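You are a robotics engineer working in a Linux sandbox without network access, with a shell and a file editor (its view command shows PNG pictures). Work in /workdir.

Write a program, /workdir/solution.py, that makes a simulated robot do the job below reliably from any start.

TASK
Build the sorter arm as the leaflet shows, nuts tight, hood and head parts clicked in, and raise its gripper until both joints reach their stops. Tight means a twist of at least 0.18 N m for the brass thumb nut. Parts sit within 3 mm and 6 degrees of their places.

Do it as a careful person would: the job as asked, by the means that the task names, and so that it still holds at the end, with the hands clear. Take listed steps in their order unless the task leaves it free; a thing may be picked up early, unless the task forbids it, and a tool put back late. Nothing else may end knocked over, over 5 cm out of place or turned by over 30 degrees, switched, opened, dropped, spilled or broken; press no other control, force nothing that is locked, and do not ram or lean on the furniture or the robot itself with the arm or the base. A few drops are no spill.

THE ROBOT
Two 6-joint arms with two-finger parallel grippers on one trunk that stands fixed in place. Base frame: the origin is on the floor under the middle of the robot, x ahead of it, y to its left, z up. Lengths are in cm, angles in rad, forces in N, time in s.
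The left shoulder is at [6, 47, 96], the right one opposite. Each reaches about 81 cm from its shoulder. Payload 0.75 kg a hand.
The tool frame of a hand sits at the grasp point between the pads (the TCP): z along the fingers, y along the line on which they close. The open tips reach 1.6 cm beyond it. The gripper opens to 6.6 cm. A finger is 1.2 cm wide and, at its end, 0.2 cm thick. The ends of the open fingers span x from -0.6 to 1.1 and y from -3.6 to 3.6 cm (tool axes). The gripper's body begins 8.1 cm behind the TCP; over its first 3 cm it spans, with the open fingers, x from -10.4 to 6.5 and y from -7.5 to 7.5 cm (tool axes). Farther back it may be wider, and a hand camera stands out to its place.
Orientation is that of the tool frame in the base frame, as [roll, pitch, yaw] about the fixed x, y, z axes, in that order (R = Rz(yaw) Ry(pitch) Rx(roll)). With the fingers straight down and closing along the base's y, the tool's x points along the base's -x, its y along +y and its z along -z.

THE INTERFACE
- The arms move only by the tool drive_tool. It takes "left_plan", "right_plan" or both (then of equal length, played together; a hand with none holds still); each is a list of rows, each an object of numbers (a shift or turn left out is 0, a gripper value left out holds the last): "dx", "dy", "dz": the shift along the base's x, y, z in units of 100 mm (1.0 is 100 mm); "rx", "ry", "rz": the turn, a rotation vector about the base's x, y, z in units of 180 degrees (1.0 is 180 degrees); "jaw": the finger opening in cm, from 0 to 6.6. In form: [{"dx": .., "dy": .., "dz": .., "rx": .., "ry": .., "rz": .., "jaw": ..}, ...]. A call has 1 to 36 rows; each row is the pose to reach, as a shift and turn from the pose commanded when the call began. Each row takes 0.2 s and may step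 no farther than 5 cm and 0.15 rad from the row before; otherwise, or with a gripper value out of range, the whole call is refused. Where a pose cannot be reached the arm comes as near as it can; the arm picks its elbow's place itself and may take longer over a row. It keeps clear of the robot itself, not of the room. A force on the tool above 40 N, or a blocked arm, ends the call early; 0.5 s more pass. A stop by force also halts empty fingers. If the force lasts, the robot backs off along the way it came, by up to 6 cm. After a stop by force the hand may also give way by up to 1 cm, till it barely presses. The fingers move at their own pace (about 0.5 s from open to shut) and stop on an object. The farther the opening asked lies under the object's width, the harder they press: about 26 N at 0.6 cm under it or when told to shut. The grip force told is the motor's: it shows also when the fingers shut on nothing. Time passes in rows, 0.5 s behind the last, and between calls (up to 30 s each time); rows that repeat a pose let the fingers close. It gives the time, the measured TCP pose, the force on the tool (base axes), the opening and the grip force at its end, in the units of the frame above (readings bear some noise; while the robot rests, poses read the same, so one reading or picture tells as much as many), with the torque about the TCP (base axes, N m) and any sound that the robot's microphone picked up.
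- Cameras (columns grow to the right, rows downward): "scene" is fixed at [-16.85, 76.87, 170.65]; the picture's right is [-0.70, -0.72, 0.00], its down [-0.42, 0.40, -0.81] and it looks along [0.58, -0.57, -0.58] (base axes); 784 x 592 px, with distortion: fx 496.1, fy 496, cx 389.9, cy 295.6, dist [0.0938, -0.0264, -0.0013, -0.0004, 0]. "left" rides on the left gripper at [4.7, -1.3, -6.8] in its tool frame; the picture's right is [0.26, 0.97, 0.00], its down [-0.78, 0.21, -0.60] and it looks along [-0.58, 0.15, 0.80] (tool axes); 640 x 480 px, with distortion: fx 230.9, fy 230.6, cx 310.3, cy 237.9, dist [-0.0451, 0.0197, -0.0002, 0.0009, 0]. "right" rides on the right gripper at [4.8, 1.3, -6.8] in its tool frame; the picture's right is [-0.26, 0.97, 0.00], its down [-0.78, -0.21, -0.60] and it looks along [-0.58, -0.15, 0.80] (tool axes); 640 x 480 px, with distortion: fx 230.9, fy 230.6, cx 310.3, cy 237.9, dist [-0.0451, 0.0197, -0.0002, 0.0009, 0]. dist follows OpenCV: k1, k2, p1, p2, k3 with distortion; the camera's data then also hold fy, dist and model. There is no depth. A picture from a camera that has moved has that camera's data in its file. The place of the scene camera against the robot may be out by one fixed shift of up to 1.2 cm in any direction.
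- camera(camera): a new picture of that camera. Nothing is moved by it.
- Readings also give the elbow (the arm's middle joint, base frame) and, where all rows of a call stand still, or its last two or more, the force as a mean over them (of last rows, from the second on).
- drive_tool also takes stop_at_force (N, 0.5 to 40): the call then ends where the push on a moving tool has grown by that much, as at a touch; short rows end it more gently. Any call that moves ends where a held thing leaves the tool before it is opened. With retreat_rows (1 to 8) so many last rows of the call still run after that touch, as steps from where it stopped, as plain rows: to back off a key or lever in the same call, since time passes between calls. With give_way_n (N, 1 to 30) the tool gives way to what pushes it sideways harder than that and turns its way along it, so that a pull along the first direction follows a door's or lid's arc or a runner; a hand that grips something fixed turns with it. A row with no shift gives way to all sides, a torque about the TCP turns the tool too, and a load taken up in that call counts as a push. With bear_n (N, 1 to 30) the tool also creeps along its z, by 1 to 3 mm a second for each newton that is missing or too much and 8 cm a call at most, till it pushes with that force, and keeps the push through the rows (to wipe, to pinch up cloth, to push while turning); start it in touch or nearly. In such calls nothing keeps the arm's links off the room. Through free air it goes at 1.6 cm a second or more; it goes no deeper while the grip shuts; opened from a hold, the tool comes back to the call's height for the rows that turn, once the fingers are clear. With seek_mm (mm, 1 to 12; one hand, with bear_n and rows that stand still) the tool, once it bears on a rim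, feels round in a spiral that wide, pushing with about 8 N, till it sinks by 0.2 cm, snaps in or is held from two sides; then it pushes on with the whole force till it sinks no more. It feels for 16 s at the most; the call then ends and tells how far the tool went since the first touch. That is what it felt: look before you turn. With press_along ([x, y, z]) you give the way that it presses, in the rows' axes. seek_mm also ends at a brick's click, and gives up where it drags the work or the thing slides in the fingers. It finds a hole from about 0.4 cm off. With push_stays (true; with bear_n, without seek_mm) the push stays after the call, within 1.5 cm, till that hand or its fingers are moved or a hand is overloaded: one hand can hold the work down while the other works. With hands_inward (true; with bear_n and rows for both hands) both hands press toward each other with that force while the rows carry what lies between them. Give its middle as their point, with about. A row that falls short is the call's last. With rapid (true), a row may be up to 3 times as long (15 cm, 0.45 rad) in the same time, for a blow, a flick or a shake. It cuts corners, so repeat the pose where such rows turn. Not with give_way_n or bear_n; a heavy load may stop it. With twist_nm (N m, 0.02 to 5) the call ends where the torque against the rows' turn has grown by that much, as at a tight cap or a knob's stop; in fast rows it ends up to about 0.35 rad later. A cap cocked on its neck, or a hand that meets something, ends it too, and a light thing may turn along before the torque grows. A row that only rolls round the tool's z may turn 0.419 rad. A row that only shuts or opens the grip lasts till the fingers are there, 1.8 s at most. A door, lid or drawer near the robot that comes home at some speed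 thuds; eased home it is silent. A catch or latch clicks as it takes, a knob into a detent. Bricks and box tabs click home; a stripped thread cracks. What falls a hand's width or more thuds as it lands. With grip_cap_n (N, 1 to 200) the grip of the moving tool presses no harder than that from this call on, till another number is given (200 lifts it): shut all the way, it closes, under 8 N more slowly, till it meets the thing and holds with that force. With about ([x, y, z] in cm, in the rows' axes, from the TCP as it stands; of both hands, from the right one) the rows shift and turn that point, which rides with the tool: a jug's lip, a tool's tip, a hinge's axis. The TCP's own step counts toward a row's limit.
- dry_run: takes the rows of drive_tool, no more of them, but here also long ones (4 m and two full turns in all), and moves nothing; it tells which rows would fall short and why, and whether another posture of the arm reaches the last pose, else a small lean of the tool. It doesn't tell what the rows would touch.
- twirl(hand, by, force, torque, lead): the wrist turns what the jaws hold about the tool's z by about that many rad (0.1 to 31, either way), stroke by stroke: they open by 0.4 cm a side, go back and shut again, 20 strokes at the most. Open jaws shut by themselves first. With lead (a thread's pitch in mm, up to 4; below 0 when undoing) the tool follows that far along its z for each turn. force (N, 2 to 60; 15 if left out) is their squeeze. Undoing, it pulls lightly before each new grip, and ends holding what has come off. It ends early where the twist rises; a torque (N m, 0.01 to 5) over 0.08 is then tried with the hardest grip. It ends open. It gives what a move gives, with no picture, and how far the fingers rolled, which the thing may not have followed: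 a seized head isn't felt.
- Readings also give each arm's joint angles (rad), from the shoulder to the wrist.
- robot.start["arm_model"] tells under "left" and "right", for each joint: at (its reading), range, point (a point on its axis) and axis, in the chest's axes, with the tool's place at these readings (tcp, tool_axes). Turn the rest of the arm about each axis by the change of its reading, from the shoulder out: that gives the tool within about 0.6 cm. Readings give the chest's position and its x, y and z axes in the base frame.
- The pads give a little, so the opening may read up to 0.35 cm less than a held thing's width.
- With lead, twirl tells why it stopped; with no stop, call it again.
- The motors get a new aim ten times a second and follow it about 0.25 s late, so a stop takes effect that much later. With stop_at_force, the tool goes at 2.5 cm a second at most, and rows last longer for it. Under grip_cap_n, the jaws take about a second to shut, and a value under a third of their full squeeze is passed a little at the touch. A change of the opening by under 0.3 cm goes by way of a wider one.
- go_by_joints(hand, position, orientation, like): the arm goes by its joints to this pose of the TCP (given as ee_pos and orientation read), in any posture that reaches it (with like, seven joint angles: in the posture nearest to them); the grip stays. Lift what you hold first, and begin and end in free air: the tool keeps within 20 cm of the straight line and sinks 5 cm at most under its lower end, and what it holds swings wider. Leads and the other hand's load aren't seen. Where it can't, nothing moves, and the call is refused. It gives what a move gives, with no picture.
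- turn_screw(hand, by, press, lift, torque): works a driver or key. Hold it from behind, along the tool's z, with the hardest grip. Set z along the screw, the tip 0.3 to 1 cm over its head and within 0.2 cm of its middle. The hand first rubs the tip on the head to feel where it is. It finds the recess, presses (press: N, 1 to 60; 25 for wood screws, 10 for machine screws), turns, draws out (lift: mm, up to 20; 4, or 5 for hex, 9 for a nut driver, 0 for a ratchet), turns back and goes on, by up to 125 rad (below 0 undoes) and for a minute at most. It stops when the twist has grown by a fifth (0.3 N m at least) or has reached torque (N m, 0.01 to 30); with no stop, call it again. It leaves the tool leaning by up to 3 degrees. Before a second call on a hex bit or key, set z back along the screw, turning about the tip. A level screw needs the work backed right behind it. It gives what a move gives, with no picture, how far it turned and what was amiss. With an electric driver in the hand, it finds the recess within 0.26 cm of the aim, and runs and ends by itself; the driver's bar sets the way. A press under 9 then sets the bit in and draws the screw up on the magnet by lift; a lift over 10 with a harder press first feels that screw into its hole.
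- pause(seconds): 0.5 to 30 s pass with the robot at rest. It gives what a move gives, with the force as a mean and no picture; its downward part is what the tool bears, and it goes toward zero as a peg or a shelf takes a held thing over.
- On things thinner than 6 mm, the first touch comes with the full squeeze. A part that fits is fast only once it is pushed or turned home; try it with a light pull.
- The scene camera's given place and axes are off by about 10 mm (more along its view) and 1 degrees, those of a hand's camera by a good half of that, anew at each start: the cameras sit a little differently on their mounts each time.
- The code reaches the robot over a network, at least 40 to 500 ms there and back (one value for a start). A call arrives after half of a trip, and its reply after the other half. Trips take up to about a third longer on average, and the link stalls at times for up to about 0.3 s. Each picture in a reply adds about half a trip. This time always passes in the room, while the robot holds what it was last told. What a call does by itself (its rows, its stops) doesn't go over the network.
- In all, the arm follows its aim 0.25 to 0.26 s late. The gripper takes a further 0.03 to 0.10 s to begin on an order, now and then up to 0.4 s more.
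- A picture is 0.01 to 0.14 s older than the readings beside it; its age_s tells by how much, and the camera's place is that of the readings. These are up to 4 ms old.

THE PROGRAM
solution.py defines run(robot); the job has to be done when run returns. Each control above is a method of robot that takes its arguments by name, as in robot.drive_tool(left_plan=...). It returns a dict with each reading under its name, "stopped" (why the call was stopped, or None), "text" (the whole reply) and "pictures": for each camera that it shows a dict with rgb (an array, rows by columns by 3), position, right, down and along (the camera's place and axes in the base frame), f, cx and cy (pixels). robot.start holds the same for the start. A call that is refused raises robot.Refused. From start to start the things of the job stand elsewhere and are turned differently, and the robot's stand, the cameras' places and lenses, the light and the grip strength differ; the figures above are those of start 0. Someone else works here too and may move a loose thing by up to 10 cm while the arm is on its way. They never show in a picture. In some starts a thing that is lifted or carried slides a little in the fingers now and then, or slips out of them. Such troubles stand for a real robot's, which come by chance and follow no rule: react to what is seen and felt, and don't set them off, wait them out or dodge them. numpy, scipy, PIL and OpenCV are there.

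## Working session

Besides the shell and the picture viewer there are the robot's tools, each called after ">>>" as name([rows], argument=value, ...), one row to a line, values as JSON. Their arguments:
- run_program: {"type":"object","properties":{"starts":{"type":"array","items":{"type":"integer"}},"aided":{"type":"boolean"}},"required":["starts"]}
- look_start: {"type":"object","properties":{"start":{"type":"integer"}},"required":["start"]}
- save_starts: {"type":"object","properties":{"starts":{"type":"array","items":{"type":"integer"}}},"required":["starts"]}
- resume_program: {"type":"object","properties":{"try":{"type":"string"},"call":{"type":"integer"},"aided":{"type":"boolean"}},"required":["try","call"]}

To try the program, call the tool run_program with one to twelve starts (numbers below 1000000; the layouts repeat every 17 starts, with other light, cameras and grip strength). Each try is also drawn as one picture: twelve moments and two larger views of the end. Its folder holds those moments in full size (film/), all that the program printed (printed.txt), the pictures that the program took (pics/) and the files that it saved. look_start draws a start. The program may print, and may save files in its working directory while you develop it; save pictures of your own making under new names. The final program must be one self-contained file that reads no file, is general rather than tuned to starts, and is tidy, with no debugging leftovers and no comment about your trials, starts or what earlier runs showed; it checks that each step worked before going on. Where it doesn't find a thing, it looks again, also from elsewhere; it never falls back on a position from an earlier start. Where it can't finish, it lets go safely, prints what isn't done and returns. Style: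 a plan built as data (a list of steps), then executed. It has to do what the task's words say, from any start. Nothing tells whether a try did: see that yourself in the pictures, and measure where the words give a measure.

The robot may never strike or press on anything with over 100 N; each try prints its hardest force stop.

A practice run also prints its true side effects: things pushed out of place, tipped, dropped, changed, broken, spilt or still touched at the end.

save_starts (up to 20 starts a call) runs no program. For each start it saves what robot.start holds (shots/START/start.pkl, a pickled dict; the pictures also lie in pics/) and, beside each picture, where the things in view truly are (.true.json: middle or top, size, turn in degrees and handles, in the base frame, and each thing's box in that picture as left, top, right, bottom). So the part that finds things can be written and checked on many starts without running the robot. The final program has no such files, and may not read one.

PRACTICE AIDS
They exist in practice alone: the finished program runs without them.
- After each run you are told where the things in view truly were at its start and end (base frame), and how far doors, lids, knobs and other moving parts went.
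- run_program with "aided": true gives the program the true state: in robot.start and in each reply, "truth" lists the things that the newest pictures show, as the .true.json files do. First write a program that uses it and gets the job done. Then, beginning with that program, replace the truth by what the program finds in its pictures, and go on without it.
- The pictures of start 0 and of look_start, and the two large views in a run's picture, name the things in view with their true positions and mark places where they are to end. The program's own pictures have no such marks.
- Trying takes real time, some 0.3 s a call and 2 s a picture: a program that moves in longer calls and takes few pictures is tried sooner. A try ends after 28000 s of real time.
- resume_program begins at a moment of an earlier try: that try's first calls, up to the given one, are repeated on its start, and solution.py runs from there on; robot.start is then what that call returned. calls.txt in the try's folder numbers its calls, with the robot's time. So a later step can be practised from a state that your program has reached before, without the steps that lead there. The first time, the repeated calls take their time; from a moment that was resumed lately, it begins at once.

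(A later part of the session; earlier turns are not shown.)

```bash
cd /workdir; cat dev/aid.py dev/log.py dev/m4.py
```

```text
_S = {'robot': None, 'bench': None, 'keep': None, 'step': 0}
_NAMES={'large servo':'large servo','servo strap':'strap','turret servo':'turret servo','servo board':'servo board','battery pack':'battery','brass thumb nut':'thumb nut','board hood':'hood','wrist servo':'wrist servo','wrist camera':'wrist camera','claw gripper':'claw'}
_CENTRE={'large servo':(0,.35,1.25),'strap':(0,0,.3),'thumb nut':(0,0,.7),'turret servo':(0,0,3),'wrist servo':(0,0,1.6),'servo board':(0,0,.8),'battery':(0,0,1),'hood':(0,0,1.5),'wrist camera':(.3,0,2.2),'claw':(2.3,0,1.1)}
def _fmt(a):
    if isinstance(a, np.ndarray):
        if a.shape == (6,): return '[' + ' '.join(f'{v*10:.1f}' for v in a[:3]) + '|' + ' '.join(f'{v/DEG:.1f}' for v in a[3:]) + ']'
        return '[' + ' '.join(f'{v:.2f}' for v in a.ravel()) + ']'
    if isinstance(a, (float, np.floating)): return f'{a:.2f}'
    return str(a)
def note(*a):
    r = _S['robot']
    with open('notes.txt', 'a') as f: f.write(f'{r.n if r else 0} ' + ' '.join(_fmt(x) for x in a) + '\n')
def keep(tag, view, fit):
    r = _S['robot']
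    if r is None or not hasattr(fit, 'agree') or len(fit.agree) != len(fit.outline.points): return
    with open('fits.pkl', 'ab') as f:
        _pk.dump(dict(n=r.n, tag=tag, side=view.arm.side, frame=fit.frame, merit=fit.merit, score=fit.score, points=apply(fit.frame, fit.outline.points).astype('f4'), agree=fit.agree.astype('f4'), telling=fit.outline.telling.astype('i1')), f)
def describe(g):
    x = g.tool[:3, 0]; return f'{math.degrees(math.atan2(x[1], x[0])):.0f}/{math.degrees(math.asin(x[2])):.0f}'
def _truth(name, near):
    r = _S['robot']
    T = [t for t in r.truth if _NAMES.get(t['name']) == name]
    return min(T, key=lambda t: norm(np.array(t['centre']) - near)) if T else None
def check_truth(b, p):
    c = apply(p.frame, _CENTRE[p.kind.name]); T = [t for t in _S['robot'].seen if _NAMES.get(t['name']) == p.kind.name]
    if not T: return 0
    t = min(T, key=lambda t: norm(np.array(t['centre']) - c)); per = 360 / p.kind.folds
    return norm(np.array(t['centre']) - c) + abs((math.degrees(yaw_of(p.frame)) - t['yaw'] + per / 2) % per - per / 2) / 20
def true_error(b, p, target):
    r = _S['robot']; B = [t for t in r.seen if t['name'] == 'sorter arm base']
    t = _truth(p.kind.name, apply(p.frame, _CENTRE[p.kind.name]))
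    if not B or t is None: return ''
    base = pose([*B[-1]['centre'][:2], 75.6], rot_z(B[-1]['yaw'] * DEG))
    e = apply(inv(base), t['centre']) - apply(target, _CENTRE[p.kind.name]); per = 360 / p.kind.folds
    return 'T[' + ' '.join(f'{v*10:.1f}' for v in e) + f"|t{t.get('tilt', 0):.0f} {(t['yaw'] - math.degrees(yaw_of(base @ target)) + per / 2) % per - per / 2:.1f}]"
_SEATS = [TURRET_POCKET, BATTERY_BAY, *CRADLES, *STRAP_POSTS, *STUDS, BOARD_PINS, HOOD_PAD, *HEAD_POCKETS]
_ARM = 'errors in_hand mount aim sense order command bias reading angles gap force twist reply clicks'.split()
def mark(tag):
    b, r = _S['bench'], _S['robot']
    if b is None: return
    d = dict(step=_S['step'], tag=tag, arms=[{**{k: getattr(a, k) for k in _ARM}, 'reply': {k: v for k, v in a.reply.items() if k not in ('pictures', 'truth')}, 'held': b.parts.index(a.held) if a.held else None, 'grasp': a.grasp and grasps_of(a.held.kind).index(a.grasp) if a.held else None} for a in b.arms],
             state=b.calibration.state, cov=b.calibration.covariance, tints=b.tints, base=b.base.frame, seen=r.seen[-40:] if tag == 'look' else r.seen, truth=r.truth, origin=b.origin, known=b.base_known, mistakes=[(k.name, p) for k, p in b.mistakes],
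             parts=[{**{k: v for k, v in vars(p).items() if k not in ('solid', 'kind')}, 'kind': p.kind.name, 'seat': _SEATS.index(p.seat) if p.seat else None} for p in b.parts])
    _os.makedirs('ck', exist_ok=True); _pk.dump(d, open(f'ck/{r.n}.pkl' if tag != 'look' else f'ck/{r.n}.look', 'wb'))
    if tag != 'look': note('MARK', _S['step'], tag)
def restore(cls, robot, d):
    start = robot.start
    robot.start = {**start, 'pictures': {s: dict(right=(1, 0, 0), down=(0, 1, 0), along=(0, 0, 1), position=(0, 0, 0)) for s in ('left', 'right')}}
    for s in ('left', 'right'):
        for k, v in (('ee_pos', (30, 0, 100)), ('orientation', (3.1, 0, 3.1)), ('joint angles', [0] * 7), ('finger_gap', 0), ('gripper_force', 0), ('wrist_force', (0, 0, 0)), ('torque', (0, 0, 0))): robot.start.setdefault(f'{s}_{k}', v)
    relax, Arm.relax = Arm.relax, lambda s: None
    b = cls(robot); Arm.relax = relax
    b.parts = []
    for p in d['parts']:
        t = Thing(KINDS[p['kind']].solid, p['frame'], KINDS[p['kind']]); vars(t).update({k: v for k, v in p.items() if k != 'kind'}); t.seat = None if p.get('seat') is None else _SEATS[p['seat']]; b.parts.append(t)
    for a, s in zip(b.arms, d['arms']):
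        a.bias = np.zeros(6); a.clicks = 0; vars(a).update(s); a.held = None if s['held'] is None else b.parts[s['held']]; a.grasp = grasps_of(a.held.kind)[s['grasp']] if a.held and s.get('grasp') is not None else None
    b.calibration.state, b.calibration.covariance, b.tints, b.base.frame = d['state'], d['cov'], d['tints'], d['base']
    b.renew_landmarks(); robot.seen = d['seen']; robot.truth = d.get('truth', []); b.origin = d.get('origin'); b.base_known = d.get('known', True); b.mistakes = [(KINDS[k], p) for k, p in d.get('mistakes', [])]; _S['step'] = d['step']
    return b
def begin(cls, robot):
    robot = _S['robot'] = Logged(robot)
    if _RESUME:
        import base64
        d = _pk.loads(base64.b64decode(_RESUME)); b = restore(cls, robot, d); robot.n = _RESUME_AT
    else: b = cls(robot)
    _S['bench'] = b
    return b
def say(b, arm, tag, seat):
    note('  ' + tag, f'q6 {arm.angles[5]:.2f} tw {arm.twist:.3f} gap {arm.gap:.2f}', arm.force, apply(inv(b.base.frame @ seat.frame) @ arm.tool, (0, 0, 1.2)) * 10)
def joints_now():
    r = _S['robot']
    return [(t['name'][:4], t.get('now', t['centre'])) for t in r.truth if 'arm' in t['name']]
def execute(robot, plan):
    b = begin(Worker, robot)
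    while _S['step'] < len(plan):
        step = plan[_S['step']]
        if not carry_out(b, step):
            note('GAVE UP', step.goal); return
        _S['step'] += 1
        mark('step')
    note('FINISHED')


import pickle as _pk, time as _time, os as _os
class Logged:
    """dev wrapper: records every call"""
    def __init__(s,robot):
        s._r=robot; s.start=robot.start; s.Refused=robot.Refused; s.n=0; s.tag=''; s.truth=[]; s.seen=[]
        s.f=open('log.pkl','wb'); s._put('start',{},robot.start,0)
    def _put(s,name,kw,r,dt):
        d={k:v for k,v in r.items() if k!='pictures'}
        if r.get('truth'):
            s.truth=r['truth']
            for t in r['truth']:
                s.seen=[u for u in s.seen if not (u['name']==t['name'] and (t['name']=='sorter arm base' or norm(np.subtract(u['centre'],t['centre']))<1))][-150:]+[t]
        if r.get('pictures'):
            d['pictures']={c:{k:v for k,v in p.items() if k!='rgb'} for c,p in r['pictures'].items()}
        _pk.dump(dict(n=s.n,name=name,kw=kw,r=d,dt=dt,tag=s.tag),s.f); s.f.flush()
        if name!='camera' and name!='start':
            extra=r.get('stopped') or ''
            for key in r:
                if not key.startswith(('left','right','chest','stop')) and key not in ('stopped','text','t','truth','pictures'): extra+=f' {key}={r[key]}'
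            for line in r.get('text','').split('\n'):
                if line and not line.startswith(('left','right','chest','t:','stopped')) and line.split(':')[0] not in r: extra+=' // '+line
                if 'out of reach' in line: extra+=' // '+line
            if extra: note('   !',extra)
    def __getattr__(s,name):
        fn=getattr(s._r,name)
        def call(**kw):
            t=_time.time(); s.n+=1
            r=fn(**kw); s._put(name,kw,r,_time.time()-t); s.reply=r; return r
        return call


def strip(b, seat):
    nut = b.part_in(seat); arm, axes = plan_spin(b, nut)
    goal = spin_pose(b.base.frame @ seat.frame, axes)
    b.travel(arm, raised(goal, 2), NUT_OPEN); b.nut_height(arm, nut); arm.settle(spin_pose(b.base.frame @ seat.frame, axes)); arm.relax(); arm.grip(0.0)
    for k in range(45):
        if arm.roll(0.02 if k < 4 else 0.05, rest=4): break
        note('  strip', f'{arm.angles[5]:.3f} lag {arm.angles[5] - arm.aim[5]:.3f} tw {arm.twist:.3f}', arm.gap, arm.force)
        if arm.gap < 2.3 or norm(arm.force[:2]) > 8: break
    arm.relax(); arm.grip(NUT_OPEN); arm.glide(raised(arm.tool, 3))

def run(robot):
    execute(robot, PLAN[:2] + PLAN[6:12] + [Step('strip', strip, STUDS[1])] + PLAN[-2:-1])
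```

```bash
cd /workdir; cat src/d_vision.py; tail -n 110 runs/019_start16/notes.txt | cut -c1-230
```

```text
# ---------------------------------------------------------------- pictures and model fitting

def ramp(value, zero, one):
    return np.clip((value - zero) / (one - zero), 0, 1)


def darkness(light):
    return ramp(np.log(light + 0.03), 0.2, -2.0)


def golden(warm, sunny):
    return ramp(sunny, 0.20, 0.90) * ramp(warm, 0.58, 0.38) * ramp(warm, -0.45, -0.20)


# How much a colour looks like a material, from warm = log(R/G), sunny = log(G/B) and light (the desk: 0, 0, 1).
LOOKS = {
    ORANGE: lambda warm, sunny, light: ramp(warm, 0.17, 0.68) * ramp(sunny, 0.15, 0.55),
    BRASS: lambda warm, sunny, light: golden(warm, sunny) * ramp(light, 0.1, 0.6),
    KNURL: lambda warm, sunny, light: 0.5 * golden(warm, sunny) + 0.8 * darkness(light),
    YELLOW: lambda warm, sunny, light: golden(warm, sunny) * ramp(light, 0.1, 0.4),
    RED: lambda warm, sunny, light: ramp(warm, 0.35, 0.80) * ramp(sunny, 0.90, 0.50),
    BLUE: lambda warm, sunny, light: ramp(sunny, -0.25, -0.65) * ramp(warm, 0.0, -0.20),
    GREEN: lambda warm, sunny, light: ramp(warm, -0.20, -0.65) * ramp(sunny, -0.15, 0.15),
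    BLACK: lambda warm, sunny, light: ramp(np.log(light + 0.03), -0.35, -2.0) * ramp(np.hypot(warm, sunny), 1.05, 0.7),
    HOLE: lambda warm, sunny, light: 1.3 * darkness(light),
    WHITE: lambda warm, sunny, light: ramp(light, 0.40, 0.75) * ramp(np.hypot(warm, sunny), 0.45, 0.25),
    GLASS: lambda warm, sunny, light: ramp(warm, -0.03, -0.10) * ramp(light, 0.2, 0.3) * ramp(np.hypot(warm, sunny), 0.75, 0.55),
}


class Picture:
    """Geometry works in the camera's frame and in ideal picture coordinates (x/z, y/z)."""

    def __init__(self, data, tint=None):
        self.rgb = cv2.GaussianBlur(data['rgb'].astype(np.float32), (0, 0), 0.6)
        self.focal = float(data['f'])
        self.matrix = np.array([[data['f'], 0, data['cx']], [0, data.get('fy', data['f']), data['cy']], [0, 0, 1.0]])
        self.distortion = np.array(data.get('dist', np.zeros(5)), float)
        self.size = np.array(self.rgb.shape[1::-1])
        red, green, blue = np.moveaxis(np.log(self.rgb + 8), 2, 0)
        bright = self.rgb.max(2)
        warm, sunny, light = red - green, green - blue, bright / np.percentile(bright[::4, ::4], 85)
        if tint is None:
            desk = (light > 0.8) & (np.hypot(warm, sunny) < 0.55)
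            tint = np.median(warm[desk]), np.median(sunny[desk])
        self.tint = tint
        self.colours = warm - tint[0], sunny - tint[1], light
        self.maps = {}

    def looks(self, material):
        if material not in self.maps:
            self.maps[material] = LOOKS[material](*self.colours).astype(np.float32)
        return self.maps[material]

    def bare(self):
        """1 where the picture shows a light, even surface of the desk's colour."""
        warm, sunny, light = self.colours
        shade = cv2.GaussianBlur(np.log(light + 0.03), (0, 0), 1.0)
        slope = np.hypot(cv2.Sobel(shade, cv2.CV_32F, 1, 0), cv2.Sobel(shade, cv2.CV_32F, 0, 1)) / 8
        return ((light > 0.45) & (np.hypot(warm, sunny) < 0.16) & (slope < 0.035)).astype(np.float32)

    def pixels(self, ideal):
        x, y = ideal[..., 0], ideal[..., 1]
        k1, k2, p1, p2, k3 = self.distortion
        r2 = np.minimum(x * x + y * y, 5.0)
        gain = 1 + r2 * (k1 + r2 * (k2 + r2 * k3))
        x, y = x * gain + 2 * p1 * x * y + p2 * (r2 + 2 * x * x), y * gain + p1 * (r2 + 2 * y * y) + 2 * p2 * x * y
        return np.stack([x * self.matrix[0, 0] + self.matrix[0, 2], y * self.matrix[1, 1] + self.matrix[1, 2]], -1)

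    def rays(self, pixels):
        ideal = cv2.undistortPoints(np.asarray(pixels, float).reshape(-1, 1, 2), self.matrix, self.distortion)
        return rays_of(ideal.reshape(-1, 2))

    def shows(self, points, margin=4):
        at = self.pixels(ideal_of(points))
        return (points[:, 2] > 1) & ((at >= margin) & (at <= self.size - 1 - margin)).all(1)


def ideal_of(points):
    return points[:, :2] / np.maximum(points[:, 2:], 1e-3)


def rays_of(ideal):
    return unit(np.c_[ideal, np.ones(len(ideal))])


def sample(image, pixels):
    pixels = pixels.astype(np.float32)
    return cv2.remap(image, pixels[..., 0], pixels[..., 1], cv2.INTER_LINEAR, borderMode=cv2.BORDER_REPLICATE)


class Outline:
    """Points on the visible edges of a posed solid, with the material on either side of each."""

    def __init__(self, picture, solid, frame, others=(), spacing=3.0):
        edges = solid.edges
        a, b = solid.corners[edges[:, 0]], solid.corners[edges[:, 1]]
        eye = inv(frame)[:3, 3]
        first, second = [((eye - a) * solid.normals[edges[:, k]]).sum(1) > 0 for k in (2, 3)]
        a, b = apply(frame, a), apply(frame, b)
        usable = np.where(edges[:, 5] > 0, first != second, first | second)
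        counts = np.linalg.norm(ideal_of(a) - ideal_of(b), axis=1) * picture.focal / spacing
        counts = np.minimum(counts + (np.arange(len(counts)) * 0.618) % 1, 90).astype(int) * usable
        edge = np.repeat(np.arange(len(edges)), counts)
        share = (np.arange(len(edge)) - (np.cumsum(counts) - counts)[edge] + 0.5) / counts[edge]
        points = a[edge] + (b - a)[edge] * share[:, None]
        side = unit(np.cross(points, (b - a)[edge]))
        outward = (solid.normals[edges[edge, 2]] + solid.normals[edges[edge, 3]]) @ frame[:3, :3].T
        side *= np.where((side * outward).sum(1) < 0, -1, 1)[:, None]
        keep = np.flatnonzero(picture.shows(points))
        ideal, normal = ideal_of(points[keep]), unit(side[keep, :2])
        step = normal * 1.3 / picture.focal
        depth, material, which = (v.reshape(3, -1) for v in cast_all(
            [(solid, frame), *others], rays_of(np.r_[ideal, ideal - step, ideal + step])))
        limit = np.linalg.norm(points[keep], axis=1) - 0.08
        covered = ((which[1:] > 0) & (depth[1:] < limit - 0.3)).any(0) | (material[1:] == FINGER).any(0) & (solid.materials[0] != FINGER)
        good = (depth[0] > limit) & ~covered & (material[1] != material[2]) & (material[1:] != PLAIN).all(0)
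        good = np.flatnonzero(good)
        good = np.delete(good, cKDTree(ideal[good]).query_pairs(0.55 * spacing / picture.focal, output_type='ndarray')[:, 1])
        keep = keep[good]
        self.edge, self.share, self.normal = edge[keep], share[keep], normal[good]
        self.points = apply(inv(frame), points[keep])
        self.inner, self.outer = (np.where(m == FINGER, BLACK, m) for m in material[1:, good])
        self.telling = np.isin(self.inner, list(LOOKS)).astype(int) + np.isin(self.outer, list(LOOKS))
        self.telling[(self.inner == WHITE) & (self.outer == NOTHING)] = 0

    def contrast(self, picture, pixels):
        """Inner material's look minus outer material's look at rows of pixels, a row for each point."""
        result = np.zeros(pixels.shape[:2], np.float32)
        for material in set(self.inner) | set(self.outer):
            if material in LOOKS:
                sign = (self.inner == material).astype(int) - (self.outer == material)
                rows = np.flatnonzero(sign * self.telling)
                if len(rows):
                    result[rows] += sign[rows, None] * sample(picture.looks(material), pixels[rows])
        return result / np.maximum(self.telling, 1)[:, None]

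    def measure(self, picture, frame, reach):
        """Offset (px) along each normal of the edge in the picture, and how good a match that edge is."""
        ideal = ideal_of(apply(frame, self.points))
        steps = np.arange(-reach - 2, reach + 3)
        pixels = picture.pixels(ideal[:, None] + self.normal[:, None] * steps[:, None] / picture.focal)
        colour = sample(picture.rgb, pixels)
        slope = np.linalg.norm(colour[:, 2:] - colour[:, :-2], axis=2)
        before, here, after = slope[:, :-2], slope[:, 1:-1], slope[:, 2:]
        contrast = self.contrast(picture, pixels)
        match = np.clip(1.5 * (contrast[:, :-4] - contrast[:, 4:]), 0, 1)
        match[self.telling == 0] = 0.3 if reach <= 3 else 0.15 if reach <= 6 else 0
        quality = match * ramp(here / (colour[:, 2:-2].max(2) + 60), 0.03, 0.11) * ((here >= before) & (here > after))
        best = (quality * np.exp(-0.7 * (steps[2:-2] / reach) ** 2)).argmax(1)
        rows = np.arange(len(best))
        before, here, after = before[rows, best], here[rows, best], after[rows, best]
        fraction = np.clip(0.5 * (after - before) / np.maximum(2 * here - before - after, 1e-3), -0.5, 0.5)
        return best - reach + fraction, quality[rows, best]

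    def best_shift(self, picture, frame, reach, step=2):
        """The shift in the picture (px) at which the materials match best, and the mean match there."""
        axis = np.arange(-reach, reach + 1, step)
        shifts = np.stack(np.meshgrid(axis, axis), -1).reshape(-1, 2)
        ideal = ideal_of(apply(frame, self.points))
        sides = [self.contrast(picture, picture.pixels(ideal + self.normal * k / picture.focal)[:, None] + shifts) for k in (-2, 2)]
        score = (sides[0] - sides[1]).sum(0) / max(np.count_nonzero(self.telling), 1)
        best = (score * (1 - 0.1 * (shifts ** 2).sum(1) / reach ** 2)).argmax()
        return shifts[best], float(score[best])


class Fit:
    """Fits a solid's pose in the camera's frame. The pose may leave the guess by a step (shift, turn) taken
    in the frame hinge, with the given standard deviations."""

    def __init__(self, picture, solid, guess, hinge, spread, others=(), search=0, reaches=(6, 4, 3, 2), spacing=3.0, start=np.zeros(6)):
        self.guess, self.hinge, self.step = guess, hinge, start
        self.prior = np.diag(1 / np.array(spread, float) ** 2)
        self.frame, self.information = self.placed(), self.prior
        self.count = self.found = self.score = self.merit = self.evidence = 0
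        if search:
            outline = Outline(picture, solid, self.frame, others, 1.5 * spacing)
            if np.count_nonzero(outline.telling) < 8:
                return
            shift, _ = outline.best_shift(picture, self.frame, search, 2 if search <= 24 else 3)
            self.solve(picture, outline, outline.normal @ shift, 0.2 * (outline.telling > 0), 20.0)
        for reach in reaches:
            self.outline = outline = Outline(picture, solid, self.frame, others, spacing)
            if len(outline.points) < 6:
                return
            offset, quality = outline.measure(picture, self.frame, reach)
            self.agree = (np.abs(self.solve(picture, outline, offset, quality, 0.3 * reach)) < 1.1) * ramp(quality, 0.05, 0.4)
        telling = outline.telling > 0
        self.count, self.found = np.count_nonzero(telling), float(self.agree[telling].sum())
        self.score = self.found / max(self.count, 1)
        self.merit = (self.found + self.agree[~telling].sum()) / max(self.count + 0.6 * np.count_nonzero(~telling), 1)
        self.evidence = self.agree.sum() - 0.4 * self.count - 0.25 * np.count_nonzero(~telling) - self.step @ self.prior @ self.step

    def placed(self):
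        return self.hinge @ pose(self.step[:3], rot(self.step[3:])) @ inv(self.hinge) @ self.guess

    def solve(self, picture, outline, offset, weight, tolerance):
        target = (ideal_of(apply(self.frame, outline.points)) * outline.normal).sum(1) * picture.focal + offset
        axes = self.hinge[:3, :3]
        for turn in range(5):
            points = apply(self.frame, outline.points)
            along = (ideal_of(points) * outline.normal).sum(1)
            error = target - along * picture.focal
            rate = np.c_[outline.normal, -along] * (picture.focal / points[:, 2:])
            arm = points - apply(self.hinge, self.step[:3])
            slopes = np.c_[rate @ axes, np.cross(arm, rate) @ axes]
            weighted = slopes.T * (0.6 * weight / (1 + (error / (tolerance * max(1, 3 - turn))) ** 2) ** 2)
            self.information = weighted @ slopes + self.prior
            change = np.linalg.solve(self.information, weighted @ error - self.prior @ self.step)
            self.step = np.r_[self.step[:3] + change[:3], rotvec(rot(change[3:]) @ rot(self.step[3:]))]
            self.frame = self.placed()
        return error - slopes @ change

    def doubt(self, point):
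        """Standard deviation, along the hinge's axes, of a point given in the camera's frame."""
        arm = apply(inv(self.hinge), point) - self.step[:3]
        slopes = np.c_[np.eye(3), np.cross(np.eye(3), arm).T]
        return np.sqrt(np.diag(slopes @ np.linalg.inv(self.information) @ slopes.T))
173   tight 2.183 lag 0.017 tw 0.162 2.43 [2.20 -1.70 -0.30]
174   tight 2.166 lag 0.031 tw 0.198 2.43 [0.60 -1.60 0.10]
175   tight 2.136 lag 0.031 tw 0.238 2.43 [0.70 -0.40 0.10]
176   tight 2.112 lag 0.037 tw 0.248 2.43 [-0.20 -2.00 -0.20]
177   tight 2.081 lag 0.036 tw 0.247 2.43 [1.40 -1.20 -0.50]
178   tight 2.056 lag 0.041 tw 0.339 2.43 [0.70 -1.10 -0.10]
181 MARK 6 step
181 thumb nut left -0/6 0.74 
189  at 0.49 [-0.8 0.4 0.0|-0.0 -0.3 0.0]
192  held 0.67 [-0.8 0.2 1.1|-0.4 1.0 0.0] -0.07
192 MARK 6 held
194   see 0.78 0.58 [-1.2 -0.2 14.7|-0.3 0.9 0.0] T[0.0 0.2 16.0|t1 4.0] F1
197   see 0.77 0.61 [0.9 0.5 8.9|-0.1 -0.2 0.0] T[2.0 1.2 10.0|t0 4.0] F1
199   touch 0.71 0.65 [-0.4 -0.5 -1.3|-0.1 1.2 0.1] T[1.0 0.2 0.0|t0 -1.0] F14
202   first q6 0.16 tw 0.057 gap 2.49 [-2.40 2.70 0.80] [1.47 -0.35 12.63]
203   touch 0.80 0.72 [0.8 1.0 -0.8|0.8 -0.9 0.3] T[1.0 0.2 0.0|t0 1.0] F1
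206 MARK 7 step
206 spin left 0.00
208  done 0.65 [-0.1 0.0 5.0|-0.0 -0.0 -0.0] T[1.0 0.2 5.5|t0 1.0]
211   shut q6 2.21 tw 0.031 gap 2.51 [-2.20 1.20 2.90] [0.36 0.05 16.10]
212   roll q6 0.03 tw 0.060 gap 2.48 [-1.80 2.70 -0.10] [1.77 -0.25 15.77]
213   roll q6 -2.19 tw 0.033 gap 2.49 [-0.10 1.10 3.30] [-0.16 -2.05 15.59]
216  done 0.62 [0.1 -0.0 4.7|-0.0 0.1 -0.0] T[1.0 0.2 4.5|t0 3.0]
221   shut q6 2.20 tw -0.019 gap 2.51 [-0.70 0.20 0.50] [0.54 -0.08 16.31]
222   roll q6 0.01 tw 0.052 gap 2.47 [-2.20 1.00 0.30] [0.58 -0.95 15.76]
223   roll q6 -2.19 tw 0.020 gap 2.47 [1.30 -0.80 0.30] [-0.36 -0.33 15.62]
226  done 0.56 [0.5 -0.1 4.3|-0.0 0.1 -0.2] T[1.0 0.2 4.5|t0 0.0]
227   shut q6 2.20 tw -0.039 gap 2.54 [-1.00 1.40 -0.70] [-0.03 -0.07 15.75]
228   roll q6 0.01 tw 0.048 gap 2.44 [-0.10 0.10 0.30] [2.24 0.28 15.45]
229   roll q6 -2.19 tw 0.039 gap 2.44 [-0.50 1.10 5.10] [-0.04 -2.70 14.94]
232  done 0.60 [0.4 -0.2 3.9|-0.0 0.0 -0.3] T[1.0 0.2 3.5|t0 0.0]
236   shut q6 2.20 tw -0.038 gap 2.51 [-0.30 0.40 2.70] [0.19 0.09 12.35]
237   roll q6 0.01 tw 0.042 gap 2.47 [-0.90 0.80 0.80] [2.16 0.05 12.15]
238   roll q6 -2.19 tw 0.028 gap 2.47 [-1.90 1.80 0.90] [0.18 -2.53 11.96]
241  done 0.59 [0.3 -0.2 2.5|0.1 0.1 -0.3] T[1.0 0.2 2.5|t0 -1.0]
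242   shut q6 2.19 tw -0.009 gap 2.52 [0.50 -2.30 1.40] [-0.54 0.20 11.79]
243   roll q6 0.00 tw 0.031 gap 2.51 [0.30 0.70 1.10] [1.70 -0.20 11.48]
244   roll q6 -2.19 tw 0.069 gap 2.51 [-0.90 1.10 -0.50] [-0.14 -1.99 11.70]
247  done 0.58 [0.4 -0.2 2.0|-0.0 0.1 -0.4] T[1.0 0.2 2.5|t0 1.0]
248   shut q6 2.20 tw 0.020 gap 2.52 [-0.90 1.10 5.30] [-0.53 0.25 11.96]
249   roll q6 0.00 tw 0.033 gap 2.52 [-0.70 0.90 1.40] [1.63 -0.49 11.53]
250   roll q6 -2.19 tw 0.031 gap 2.52 [0.30 0.50 0.00] [-0.24 -1.78 11.36]
253  done 0.58 [0.4 -0.1 1.3|0.1 0.0 -0.6] T[1.0 0.2 1.5|t0 -1.0]
254   shut q6 2.20 tw -0.041 gap 2.46 [-1.20 0.20 -0.30] [0.19 -0.35 12.02]
255   roll q6 0.00 tw 0.069 gap 2.46 [-1.20 1.80 0.80] [1.04 -0.92 11.57]
256   roll q6 -2.19 tw 0.060 gap 2.46 [-0.50 -0.50 -0.40] [-0.22 -1.60 11.82]
259  done 0.59 [0.5 -0.2 0.7|0.0 0.1 -0.6] T[1.0 0.2 0.5|t0 1.0]
260   shut q6 2.20 tw -0.028 gap 2.53 [-0.40 1.80 0.30] [-0.69 0.22 11.64]
261   roll q6 0.01 tw 0.050 gap 2.49 [-0.80 -0.20 0.10] [2.09 0.08 11.54]
262   roll q6 -2.19 tw 0.058 gap 2.47 [0.60 0.00 -0.30] [-0.16 -2.39 11.45]
265  done 0.60 [0.4 -0.1 0.0|0.0 0.1 -0.7] T[1.0 0.2 0.5|t0 0.0]
266   shut q6 2.20 tw -0.019 gap 2.55 [-1.10 1.10 -0.60] [0.57 -0.03 12.25]
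267    ! stopped in row 5 (left hand): the torque grew by the amount asked; the commanded pose is now the measured one
268   roll q6 0.74 tw 0.023 gap 2.46 [-0.50 -0.90 0.20] [0.91 -0.69 11.69]
271  done 0.57 [0.5 -0.1 -0.0|0.0 0.1 -0.5] T[1.0 0.2 -0.5|t0 1.0]
273   tight 2.184 lag 0.014 tw 0.113 2.48 [0.80 -1.80 -1.50]
274   tight 2.157 lag 0.017 tw 0.133 2.48 [0.70 -0.20 -0.70]
275   tight 2.130 lag 0.020 tw 0.152 2.48 [1.20 -0.50 -1.00]
276   tight 2.099 lag 0.019 tw 0.163 2.48 [2.20 -2.50 -0.10]
277   tight 2.072 lag 0.022 tw 0.171 2.48 [2.30 -1.50 0.40]
278   tight 2.044 lag 0.024 tw 0.211 2.48 [0.30 -0.10 0.20]
279   tight 2.013 lag 0.023 tw 0.181 2.47 [-0.50 -0.80 0.30]
280   tight 1.989 lag 0.029 tw 0.302 2.47 [1.20 -1.20 0.50]
283 MARK 8 step
285  done 0.54 [0.3 -0.1 -0.3|0.0 0.1 -0.4] T[1.0 -0.8 -0.5|t0 1.0]
289   strip 2.207 lag 0.019 tw 0.119 2.40 [-0.70 -0.20 0.70]
290   strip 2.190 lag 0.022 tw 0.221 2.40 [-2.20 1.50 0.30]
291   strip 2.169 lag 0.022 tw 0.200 2.40 [0.10 -0.50 1.00]
292   strip 2.151 lag 0.024 tw 0.200 2.40 [-2.30 0.50 3.30]
293   strip 2.108 lag 0.031 tw 0.280 2.41 [-0.90 0.20 0.00]
294   strip 2.058 lag 0.030 tw 0.231 2.41 [-1.30 -0.20 0.00]
295   strip 2.011 lag 0.033 tw 0.283 2.41 [0.50 -1.70 2.00]
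296   strip 1.958 lag 0.031 tw 0.255 2.42 [-2.20 -0.50 -0.60]
297   strip 1.899 lag 0.022 tw 0.168 2.42 [-3.50 0.10 1.30]
298   strip 1.870 lag 0.043 tw 0.358 2.41 [-2.10 0.00 -0.20]
299   strip 1.806 lag 0.028 tw 0.179 2.39 [-2.20 0.40 1.80]
300   strip 1.749 lag 0.021 tw 0.180 2.36 [-4.60 0.80 2.20]
301   strip 1.712 lag 0.035 tw 0.246 2.35 [-4.90 1.90 -0.30]
302   strip 1.656 lag 0.029 tw 0.215 2.38 [-4.40 1.10 -0.70]
303   strip 1.608 lag 0.030 tw 0.253 2.33 [-5.70 2.80 -0.30]
304   strip 1.583 lag 0.055 tw 0.444 2.33 [-5.10 0.10 0.10]
305   strip 1.532 lag 0.055 tw 0.452 2.33 [-4.60 0.20 3.10]
306   strip 1.495 lag 0.068 tw 0.539 2.33 [-6.80 1.70 4.30]
307   strip 1.447 lag 0.070 tw 0.616 2.33 [-7.10 2.90 3.60]
308   strip 1.400 lag 0.072 tw 0.670 2.33 [-8.10 2.70 4.10]
311 MARK 9 step
311 lift left [0.97 -0.00 -0.26] -1
313  side 0.83 [14.2 7.0 15.7|-82.7 75.0 -9.6]
315  side 0.77 [13.6 7.2 15.5|-84.9 72.8 -9.1]
315 MARK 9 side
319  up 0.00 [-1.30 2.90 0.80] [0.4 2.0 -0.1|-0.1 -0.1 -0.1] [('sort', [36.5, 6.1, 81.4]), ('fore', -0.0), ('uppe', -0.0)]
321  up 0.10 [0.30 -3.20 -4.10] [0.5 2.1 -6.3|0.5 0.2 0.1] [('sort', [36.5, 6.1, 81.4]), ('fore', 0.0), ('uppe', 0.1)]
323  up 0.20 [0.60 -3.20 -7.20] [0.6 4.6 -12.6|1.2 0.9 0.5] [('sort', [36.5, 6.1, 81.4]), ('fore', 0.0), ('uppe', 0.6)]
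325  up 0.30 [0.50 -2.80 -8.90] [0.8 5.8 -16.9|1.3 1.1 0.8] [('sort', [36.5, 6.1, 81.4]), ('fore', 0.2), ('uppe', 2.5)]
327  up 0.40 [1.80 -3.70 -7.90] [0.7 6.1 -16.6|1.6 1.1 0.8] [('sort', [36.5, 6.1, 81.4]), ('fore', 1.8), ('uppe', 6.3)]
329  up 0.50 [0.40 -3.60 -8.50] [0.6 5.8 -15.3|1.4 1.0 0.8] [('sort', [36.5, 6.1, 81.4]), ('fore', 4.1), ('uppe', 10.2)]
331  up 0.60 [-0.50 -3.40 -9.10] [0.7 4.7 -15.5|1.7 1.3 0.4] [('sort', [36.5, 6.1, 81.4]), ('fore', 6.8), ('uppe', 13.4)]
333  up 0.70 [1.80 -2.90 -7.80] [0.6 3.6 -14.4|1.6 1.3 0.3] [('sort', [36.5, 6.1, 81.4]), ('fore', 9.9), ('uppe', 17.0)]
335  up 0.80 [1.30 -4.30 -7.40] [0.2 3.1 -14.4|1.8 1.3 0.2] [('sort', [36.5, 6.1, 81.4]), ('fore', 12.2), ('uppe', 20.3), ('arm ', [64.5, 3.0, 87.4])]
337  up 0.90 [1.60 -3.90 -7.90] [0.2 2.5 -13.7|1.6 1.2 0.2] [('sort', [36.5, 6.1, 81.4]), ('fore', 14.8), ('uppe', 23.8), ('arm ', [64.5, 3.0, 87.4])]
339  up 1.00 [0.90 -3.20 -8.60] [-0.0 4.1 -13.8|1.9 1.3 0.1] [('sort', [36.5, 6.1, 81.4]), ('fore', 15.5), ('uppe', 28.0), ('arm ', [64.5, 3.0, 87.4])]
341  over 0.30 [-2.10 3.00 -8.80] [-0.0 3.0 -10.6|1.9 1.4 0.1] [('sort', [36.5, 6.1, 81.4]), ('fore', 18.2), ('uppe', 28.2), ('arm ', [64.5, 3.0, 87.4])]
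343  over 0.60 [-1.50 1.60 -9.00] [0.4 2.9 -9.5|1.9 1.4 0.3] [('sort', [36.5, 6.1, 81.4]), ('fore', 19.0), ('uppe', 28.2), ('arm ', [64.5, 3.0, 87.4])]
345  over 0.90 [-1.00 0.70 -6.80] [0.3 1.7 -2.1|1.4 1.2 0.2] [('sort', [36.5, 6.1, 81.4]), ('fore', 24.9), ('uppe', 28.3), ('arm ', [64.5, 3.0, 87.4])]
347  over 1.20 [-1.40 1.60 -9.50] [0.4 1.7 -1.7|1.5 1.3 0.2] [('sort', [36.5, 6.1, 81.4]), ('fore', 25.0), ('uppe', 28.4), ('arm ', [64.5, 3.0, 87.4])]
349  over 1.50 [-0.90 1.40 -10.00] [0.4 1.9 -1.6|1.6 1.5 0.2] [('sort', [36.5, 6.1, 81.4]), ('fore', 25.0), ('uppe', 28.5), ('arm ', [64.5, 3.0, 87.4])]
351  free [('sort', [36.5, 6.1, 81.4]), ('fore', 25.0), ('uppe', 28.6), ('arm ', [64.5, 3.0, 87.4])]
353  off [('sort', [36.5, 6.1, 81.4]), ('fore', 25.0), ('uppe', 28.6)]
353 MARK 10 step
353 FINISHED
```

```bash
cd /workdir; grep -n "" runs/019_start11/notes.txt | sed -n '25,75p' | cut -d: -f2- | cut -c1-200; echo ------15; sed -n '25,120p' runs/019_start15/notes.txt | cut -c1-200
```

```text
88  held 0.60 [-0.5 0.2 0.4|-0.3 -0.4 -0.1] -0.08
88 MARK 4 held
90   see 0.90 0.54 [2.4 -3.2 15.8|-0.7 0.2 -0.5] T[3.0 -3.2 17.0|t1 -4.0] F-0
92   see 0.91 0.54 [0.5 -0.2 8.8|-1.0 1.0 -0.1] T[1.0 -0.2 10.0|t1 -3.0] F-0
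96   see 0.91 0.59 [-1.3 2.1 8.2|0.2 -0.0 0.4] T[-1.0 1.8 9.0|t3 -3.0] F1
98   touch 0.89 0.62 [-1.3 2.3 0.1|0.4 -0.2 0.2] T[-1.0 1.8 1.0|t3 -3.0] F5
102   see 0.91 0.53 [-0.4 -0.3 8.6|0.1 0.3 0.1] T[0.0 -0.2 9.0|t2 -3.0] F1
104   touch 0.91 0.59 [-0.0 -0.2 -0.2|-0.9 1.0 -0.1] T[0.0 -0.2 0.0|t0 -4.0] F10
107   first q6 0.40 tw 0.012 gap 2.52 [2.80 -1.30 0.40] [3.85 3.73 15.17]
108   touch 0.86 0.18 [0.6 0.1 1.0|0.7 -0.1 0.1] T[4.0 4.8 5.0|t23 2.0] F0
111 MARK 5 step
111 spin left 8.00
113  done None [0.0 0.0 5.5|-0.0 0.0 0.0] T[84.0 96.8 -104.5|t0 1.0]
113 TROUBLE thumb nut 1 tight the nut is not seen on its stud
113 MARK 5 trouble
115 spin left 8.00
117  done None [0.0 0.0 5.5|-0.0 -0.0 0.0] T[84.0 96.8 -104.5|t0 1.0]
117 TROUBLE thumb nut 1 tight the nut is not seen on its stud
117 MARK 5 trouble
119 spin left 8.00
121  done None [0.0 0.0 5.5|0.0 -0.0 0.0] T[84.0 96.8 -104.5|t0 1.0]
121 TROUBLE thumb nut 1 tight the nut is not seen on its stud
121 MARK 5 trouble
123 spin left 8.00
125  done None [0.0 0.0 5.5|-0.0 -0.0 0.0] T[84.0 96.8 -104.5|t0 1.0]
125 TROUBLE thumb nut 1 tight the nut is not seen on its stud
125 MARK 5 trouble
127 spin left 8.00
129  done None [0.0 -0.0 5.5|0.0 -0.0 -0.0] T[84.0 96.8 -104.5|t0 1.0]
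129 TROUBLE thumb nut 1 tight the nut is not seen on its stud
129 MARK 5 trouble
131 spin left 8.00
133  done None [0.0 -0.0 5.5|0.0 -0.0 -0.0] T[84.0 96.8 -104.5|t0 1.0]
133 TROUBLE thumb nut 1 tight the nut is not seen on its stud
133 MARK 5 trouble
133 GAVE UP thumb nut 1 tight
------15
81 TROUBLE thumb nut 1 on its stud the thumb nut is not where it was
81 MARK 4 trouble
83 thumb nut left 180/3 0.90 
90  at 0.64 [-0.4 0.8 2.3|0.1 0.2 0.0]
94  at 0.62 [-0.3 0.6 0.0|0.0 0.0 -0.1]
97  held 0.80 [-1.0 0.2 1.5|-0.2 -2.6 -0.0] -0.07
97 MARK 4 held
99   see 0.78 0.68 [-3.5 3.2 14.1|0.9 1.8 -0.7] T[-3.7 2.8 14.0|t2 -1.0] F0
103   see 0.77 0.65 [-0.3 -0.3 5.9|0.3 0.6 0.0] T[-1.3 -0.9 6.0|t1 -1.0] F1
106   touch 0.75 0.73 [1.4 0.4 -0.2|0.1 -1.5 0.0] T[0.7 -0.7 0.0|t0 -1.0] F6
110   see 0.76 0.72 [-1.1 1.6 9.0|0.1 0.3 -0.3] T[-2.5 1.0 10.0|t2 -1.0] F-1
112   touch 0.76 0.69 [1.3 0.4 -0.1|-0.2 -0.9 -0.0] T[0.7 -0.7 0.0|t0 2.0] F4
115   see 0.77 0.67 [0.4 -1.1 7.3|0.2 -1.0 0.1] T[0.4 -1.7 8.0|t1 3.0] F1
117   see 0.78 0.68 [-0.1 -0.4 6.2|0.3 -1.0 0.1] T[-0.7 -0.8 7.0|t1 3.0] F0
120   touch 0.78 0.69 [1.2 0.5 -0.3|0.1 -2.0 -0.0] T[0.7 -0.7 0.0|t0 -3.0] F8
123    ! stopped in row 6 (left hand): the held thing left the tool; the commanded pose is now the measured one
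124   first q6 0.94 tw 0.048 gap 0.03 [0.20 -2.70 -0.50] [-10.68 16.99 14.35]
124 TROUBLE thumb nut 1 on its stud the thumb nut slipped out of the fingers
124 MARK 4 trouble
134 stock 12
134 thumb nut left 180/3 0.88 
141  at 0.61 [1.0 0.6 -0.7|-0.3 0.0 0.0]
144  held 0.69 [-0.1 0.3 0.3|-0.5 1.2 -0.1] -0.05
144 MARK 4 held
147   see 0.78 0.62 [-4.2 2.8 15.7|0.3 -2.8 -0.4] T[-4.7 2.7 16.0|t1 2.0] F-0
151   see 0.79 0.58 [0.6 -1.0 14.2|0.1 -1.6 -0.0] T[-0.3 -0.8 14.0|t0 3.0] F18
155   see 0.78 0.57 [-2.4 -1.8 14.4|-0.3 -0.6 0.1] T[-3.1 -2.1 14.0|t1 -4.0] F29
157    ! stopped in row 7 (left hand): the force on the tool passed its limit at 42 N (the readings are from after the stop); the commanded pose is now the measured one
158 TROUBLE thumb nut 1 on its stud stopped in row 7 (left hand): the force on the tool passed its limit at 42 N (the readings are from after the stop); the commanded pose is now the measured one
158 MARK 4 trouble
161 MARK 4 held
164   see 0.78 0.52 [-1.6 -0.3 15.1|0.4 -0.7 -0.2] T[-1.3 -0.9 15.0|t2 -4.0] F9
168   see 0.79 0.48 [-0.8 -0.9 15.2|-0.3 -1.0 -0.0] T[-0.3 -0.8 15.0|t2 -3.0] F29
172   see 0.68 0.53 [2.1 4.2 11.9|0.6 -8.2 -0.4] T[0.1 4.3 11.0|t7 -4.0] F27
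176   see 0.73 0.47 [-0.8 1.9 10.4|-0.9 -2.5 -0.3] T[-1.5 1.1 11.0|t4 -4.0] F22
179 TROUBLE thumb nut 1 on its stud the thumb nut slipped out of the fingers
179 MARK 4 trouble
180    !  heard=thud // left hand out of reach, approached as far as the arm can: row 1 (row 1: the arm can't take that pose from this posture; short by 0.0 cm and 0.07 rad)
181 TROUBLE thumb nut 1 on its stud the left arm fell short
181 MARK 4 trouble
191 stock 11
200 stock 12
200 thumb nut right 180/0 0.23 
206  at 0.42 [1.5 -1.0 -7.4|0.2 -0.1 0.2]
209  at 0.42 [-0.6 -0.3 -7.8|0.2 -0.2 0.5]
212  at 0.40 [0.9 -1.1 -7.7|-0.2 0.0 0.5]
213  gap -1.16
214 TROUBLE thumb nut 1 on its stud the fingers did not close on the thumb nut
214 MARK 4 trouble
214 GAVE UP thumb nut 1 on its stud
```

```bash
cd /workdir; cut -c1-200 runs/019_start1/notes.txt | tail -n 50; cat runs/019_start15/printed.txt | head -30; ls runs/019_start15; cat dev/show.py
```

```text
6 MARK 1 step
22 stock 13
22 MARK 2 step
22 strap left -0/30 1.19 
30  at 0.94 [1.0 -0.4 -1.1|-0.1 -0.1 0.2]
33  held 0.96 [-0.3 -0.1 0.2|0.4 0.1 -0.1] -0.09
33 MARK 2 held
35   see 0.89 0.94 [-0.9 1.3 25.9|0.1 -0.2 0.1] T[-0.5 1.8 24.5|t0 0.0] F1
39   see 0.93 0.94 [0.5 0.0 19.2|-0.1 0.1 -0.1] T[1.5 -0.2 18.5|t1 0.0] F1
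44   touch 0.87 0.84 [0.6 0.5 0.7|-0.0 -0.4 0.1] T[0.5 -0.2 -0.5|t0 0.0] F7
48  done 0.92 [0.5 0.1 0.5|0.2 -0.0 -0.1] T[-0.5 -0.2 -0.5|t0 0.0]
48 MARK 3 step
48 strap left -0/0 0.23 
50 TROUBLE strap 2 on its posts the strap is not where it was
50 MARK 3 trouble
60 stock 13
60 strap left -0/0 0.38 
68  at 0.95 [0.3 -1.6 1.1|0.7 0.1 -0.0]
71  held 0.95 [-0.4 -0.2 0.1|-0.4 -0.2 -0.1] -0.09
71 MARK 3 held
74   see 0.78 0.90 [2.3 0.4 29.0|-0.1 0.1 -0.3] T[2.5 0.2 28.5|t0 0.0] F1
78   see 0.83 0.90 [0.3 -0.8 18.6|0.2 -0.2 0.1] T[0.5 -0.8 18.5|t0 0.0] F1
83   touch 0.83 0.76 [0.6 -0.2 0.6|-0.3 0.2 0.1] T[0.5 0.2 -0.5|t0 0.0] F11
87  done 0.85 [0.5 -0.3 -0.2|-0.1 -0.2 0.4] T[0.5 0.2 -0.5|t0 0.0]
87 MARK 4 step
87 thumb nut left 30/3 1.30 
95  at 0.41 [1.2 -1.0 -0.4|-0.2 0.5 0.2]
98  held 0.32 [-5.9 -0.1 2.9|-0.2 -1.0 -0.1] 0.00
98 MARK 4 held
98 TROUBLE thumb nut 1 on its stud the left arm does not reach
98 MARK 4 trouble
101 MARK 4 held
102 TROUBLE thumb nut 1 on its stud the left arm does not reach
102 MARK 4 trouble
104 MARK 4 held
105 TROUBLE thumb nut 1 on its stud the left arm does not reach
105 MARK 4 trouble
107 MARK 4 held
108 TROUBLE thumb nut 1 on its stud the left arm does not reach
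108 MARK 4 trouble
110 MARK 4 held
111 TROUBLE thumb nut 1 on its stud the left arm does not reach
111 MARK 4 trouble
113 MARK 4 held
114 TROUBLE thumb nut 1 on its stud the left arm does not reach
114 MARK 4 trouble
114 GAVE UP thumb nut 1 on its stud
thumb nut 1 on its stud: the thumb nut is not where it was
thumb nut 1 on its stud: the thumb nut slipped out of the fingers
thumb nut 1 on its stud: stopped in row 7 (left hand): the force on the tool passed its limit at 42 N (the readings are from after the stop); the commanded pose is now the measured one
thumb nut 1 on its stud: the thumb nut slipped out of the fingers
thumb nut 1 on its stud: the left arm fell short
thumb nut 1 on its stud: the fingers did not close on the thumb nut
calls.txt
ck
film
film.png
fits.pkl
log.pkl
notes.txt
pics
printed.txt
solution.py
from lib import *
# usage: show.py [size] run:n[:tag] ...   (n negative: from the end)
args=sys.argv[1:]; size=int(args.pop(0)) if args[0].isdigit() else 400; ims=[]; run=None
for a in args:
    p=a.split(':')
    if '_' in p[0]: run=p.pop(0).replace('_','_start'); F=read_fits(run)
    n=int(p[0]); mode=p[1] if len(p)>1 else ''
    if n<0: n=sorted({f['n'] for f in F})[n]
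    fs=[f for f in F if f['n']==n]; d=picdata(run,n); pic=Picture(d)
    items=[(f['points'],np.where((f['agree']>0.2)[:,None],(0,255,0),np.where((f['telling']>0)[:,None],(255,0,255),(0,200,255)))) for f in fs[::-1]]
    if mode=='full' or not items: im=overlay(pic,items,crop=(0,0,640,480),size=size,raw=d['rgb'])
    else:
        if 'r' in mode: items=[(items[0][0],items[0][1])]; 
        im=overlay(pic,items,crop='auto',size=size,raw=np.clip(255*(d['rgb']/255.)**0.75,0,255),pad=60 if 'w' in mode else 25)
        if 'r' in mode:
            px=pic.pixels(ideal_of(items[0][0])); pad=60 if 'w' in mode else 25; lo=px.min(0)-pad;hi=px.max(0)+pad;m=(lo+hi)/2;h=(hi-lo).max()/2
            im=overlay(pic,[],crop=(*(m-h),*(m+h)),size=size,raw=np.clip(255*(d['rgb']/255.)**0.75,0,255))
    ims.append(label(im,f"{run[-2:]}:{n} "+' '.join(f"{f['merit']:.2f}" for f in fs)))
sheet(ims,'/workdir/v/a.png',max(1,min(len(ims),1600//size)),1,False)
```

```bash
cd /workdir; cat dev/calls.py; cd dev; python calls.py 019_start15 l 116 126; python calls.py 019_start11 l 100 110; python show.py 400 019_15:120:w 147:w 151:w 019_11:104:w 108:w 019_1:95:w 98:w 98:rw
```

```text
from lib import *
from lib import _fmt
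run=sys.argv[1].replace('_','_start'); side={'l':'left','r':'right'}[sys.argv[2]]; a,b=int(sys.argv[3]),int(sys.argv[4]); last=None
for e in read_log(run):
    r=e['r']
    if side+'_ee_pos' in r:
        T=toolpose(r,side)
        if a<=e['n']<=b:
            rows=e['kw'].get(side+'_plan',[]); row=rows[-1] if rows else {}
            print(e['n'],e['name'][:5],len(rows),'cmd',_fmt(np.array([row.get(k,0)*s for k,s in zip(('dx','dy','dz','rx','ry','rz'),(10,10,10,np.pi,np.pi,np.pi))])),'got',_fmt(difference(T,last)),'F',np.array(r[side+'_wrist_force']),'g',r[side+'_finger_gap'],{k:v for k,v in e['kw'].items() if 'plan' not in k} or '',r['stopped'] or '')
        last=T
    elif a<=e['n']<=b: print(e['n'],e['name'])Traceback (most recent call last):
  File "/workdir/dev/calls.py", line 4, in <module>
    for e in read_log(run):
             ~~~~~~~~^^^^^
  File "/workdir/dev/rd.py", line 4, in read_log
    with open(f'/workdir/runs/{run}/log.pkl','rb') as f:
         ~~~~^^^^^^^^^^^^^^^^^^^^^^^^^^^^^^^^^^^^^
FileNotFoundError: [Errno 2] No such file or directory: '/workdir/runs/019_startstart15/log.pkl'
Traceback (most recent call last):
  File "/workdir/dev/calls.py", line 4, in <module>
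    for e in read_log(run):
             ~~~~~~~~^^^^^
  File "/workdir/dev/rd.py", line 4, in read_log
    with open(f'/workdir/runs/{run}/log.pkl','rb') as f:
         ~~~~^^^^^^^^^^^^^^^^^^^^^^^^^^^^^^^^^^^^^
FileNotFoundError: [Errno 2] No such file or directory: '/workdir/runs/019_startstart11/log.pkl'
```

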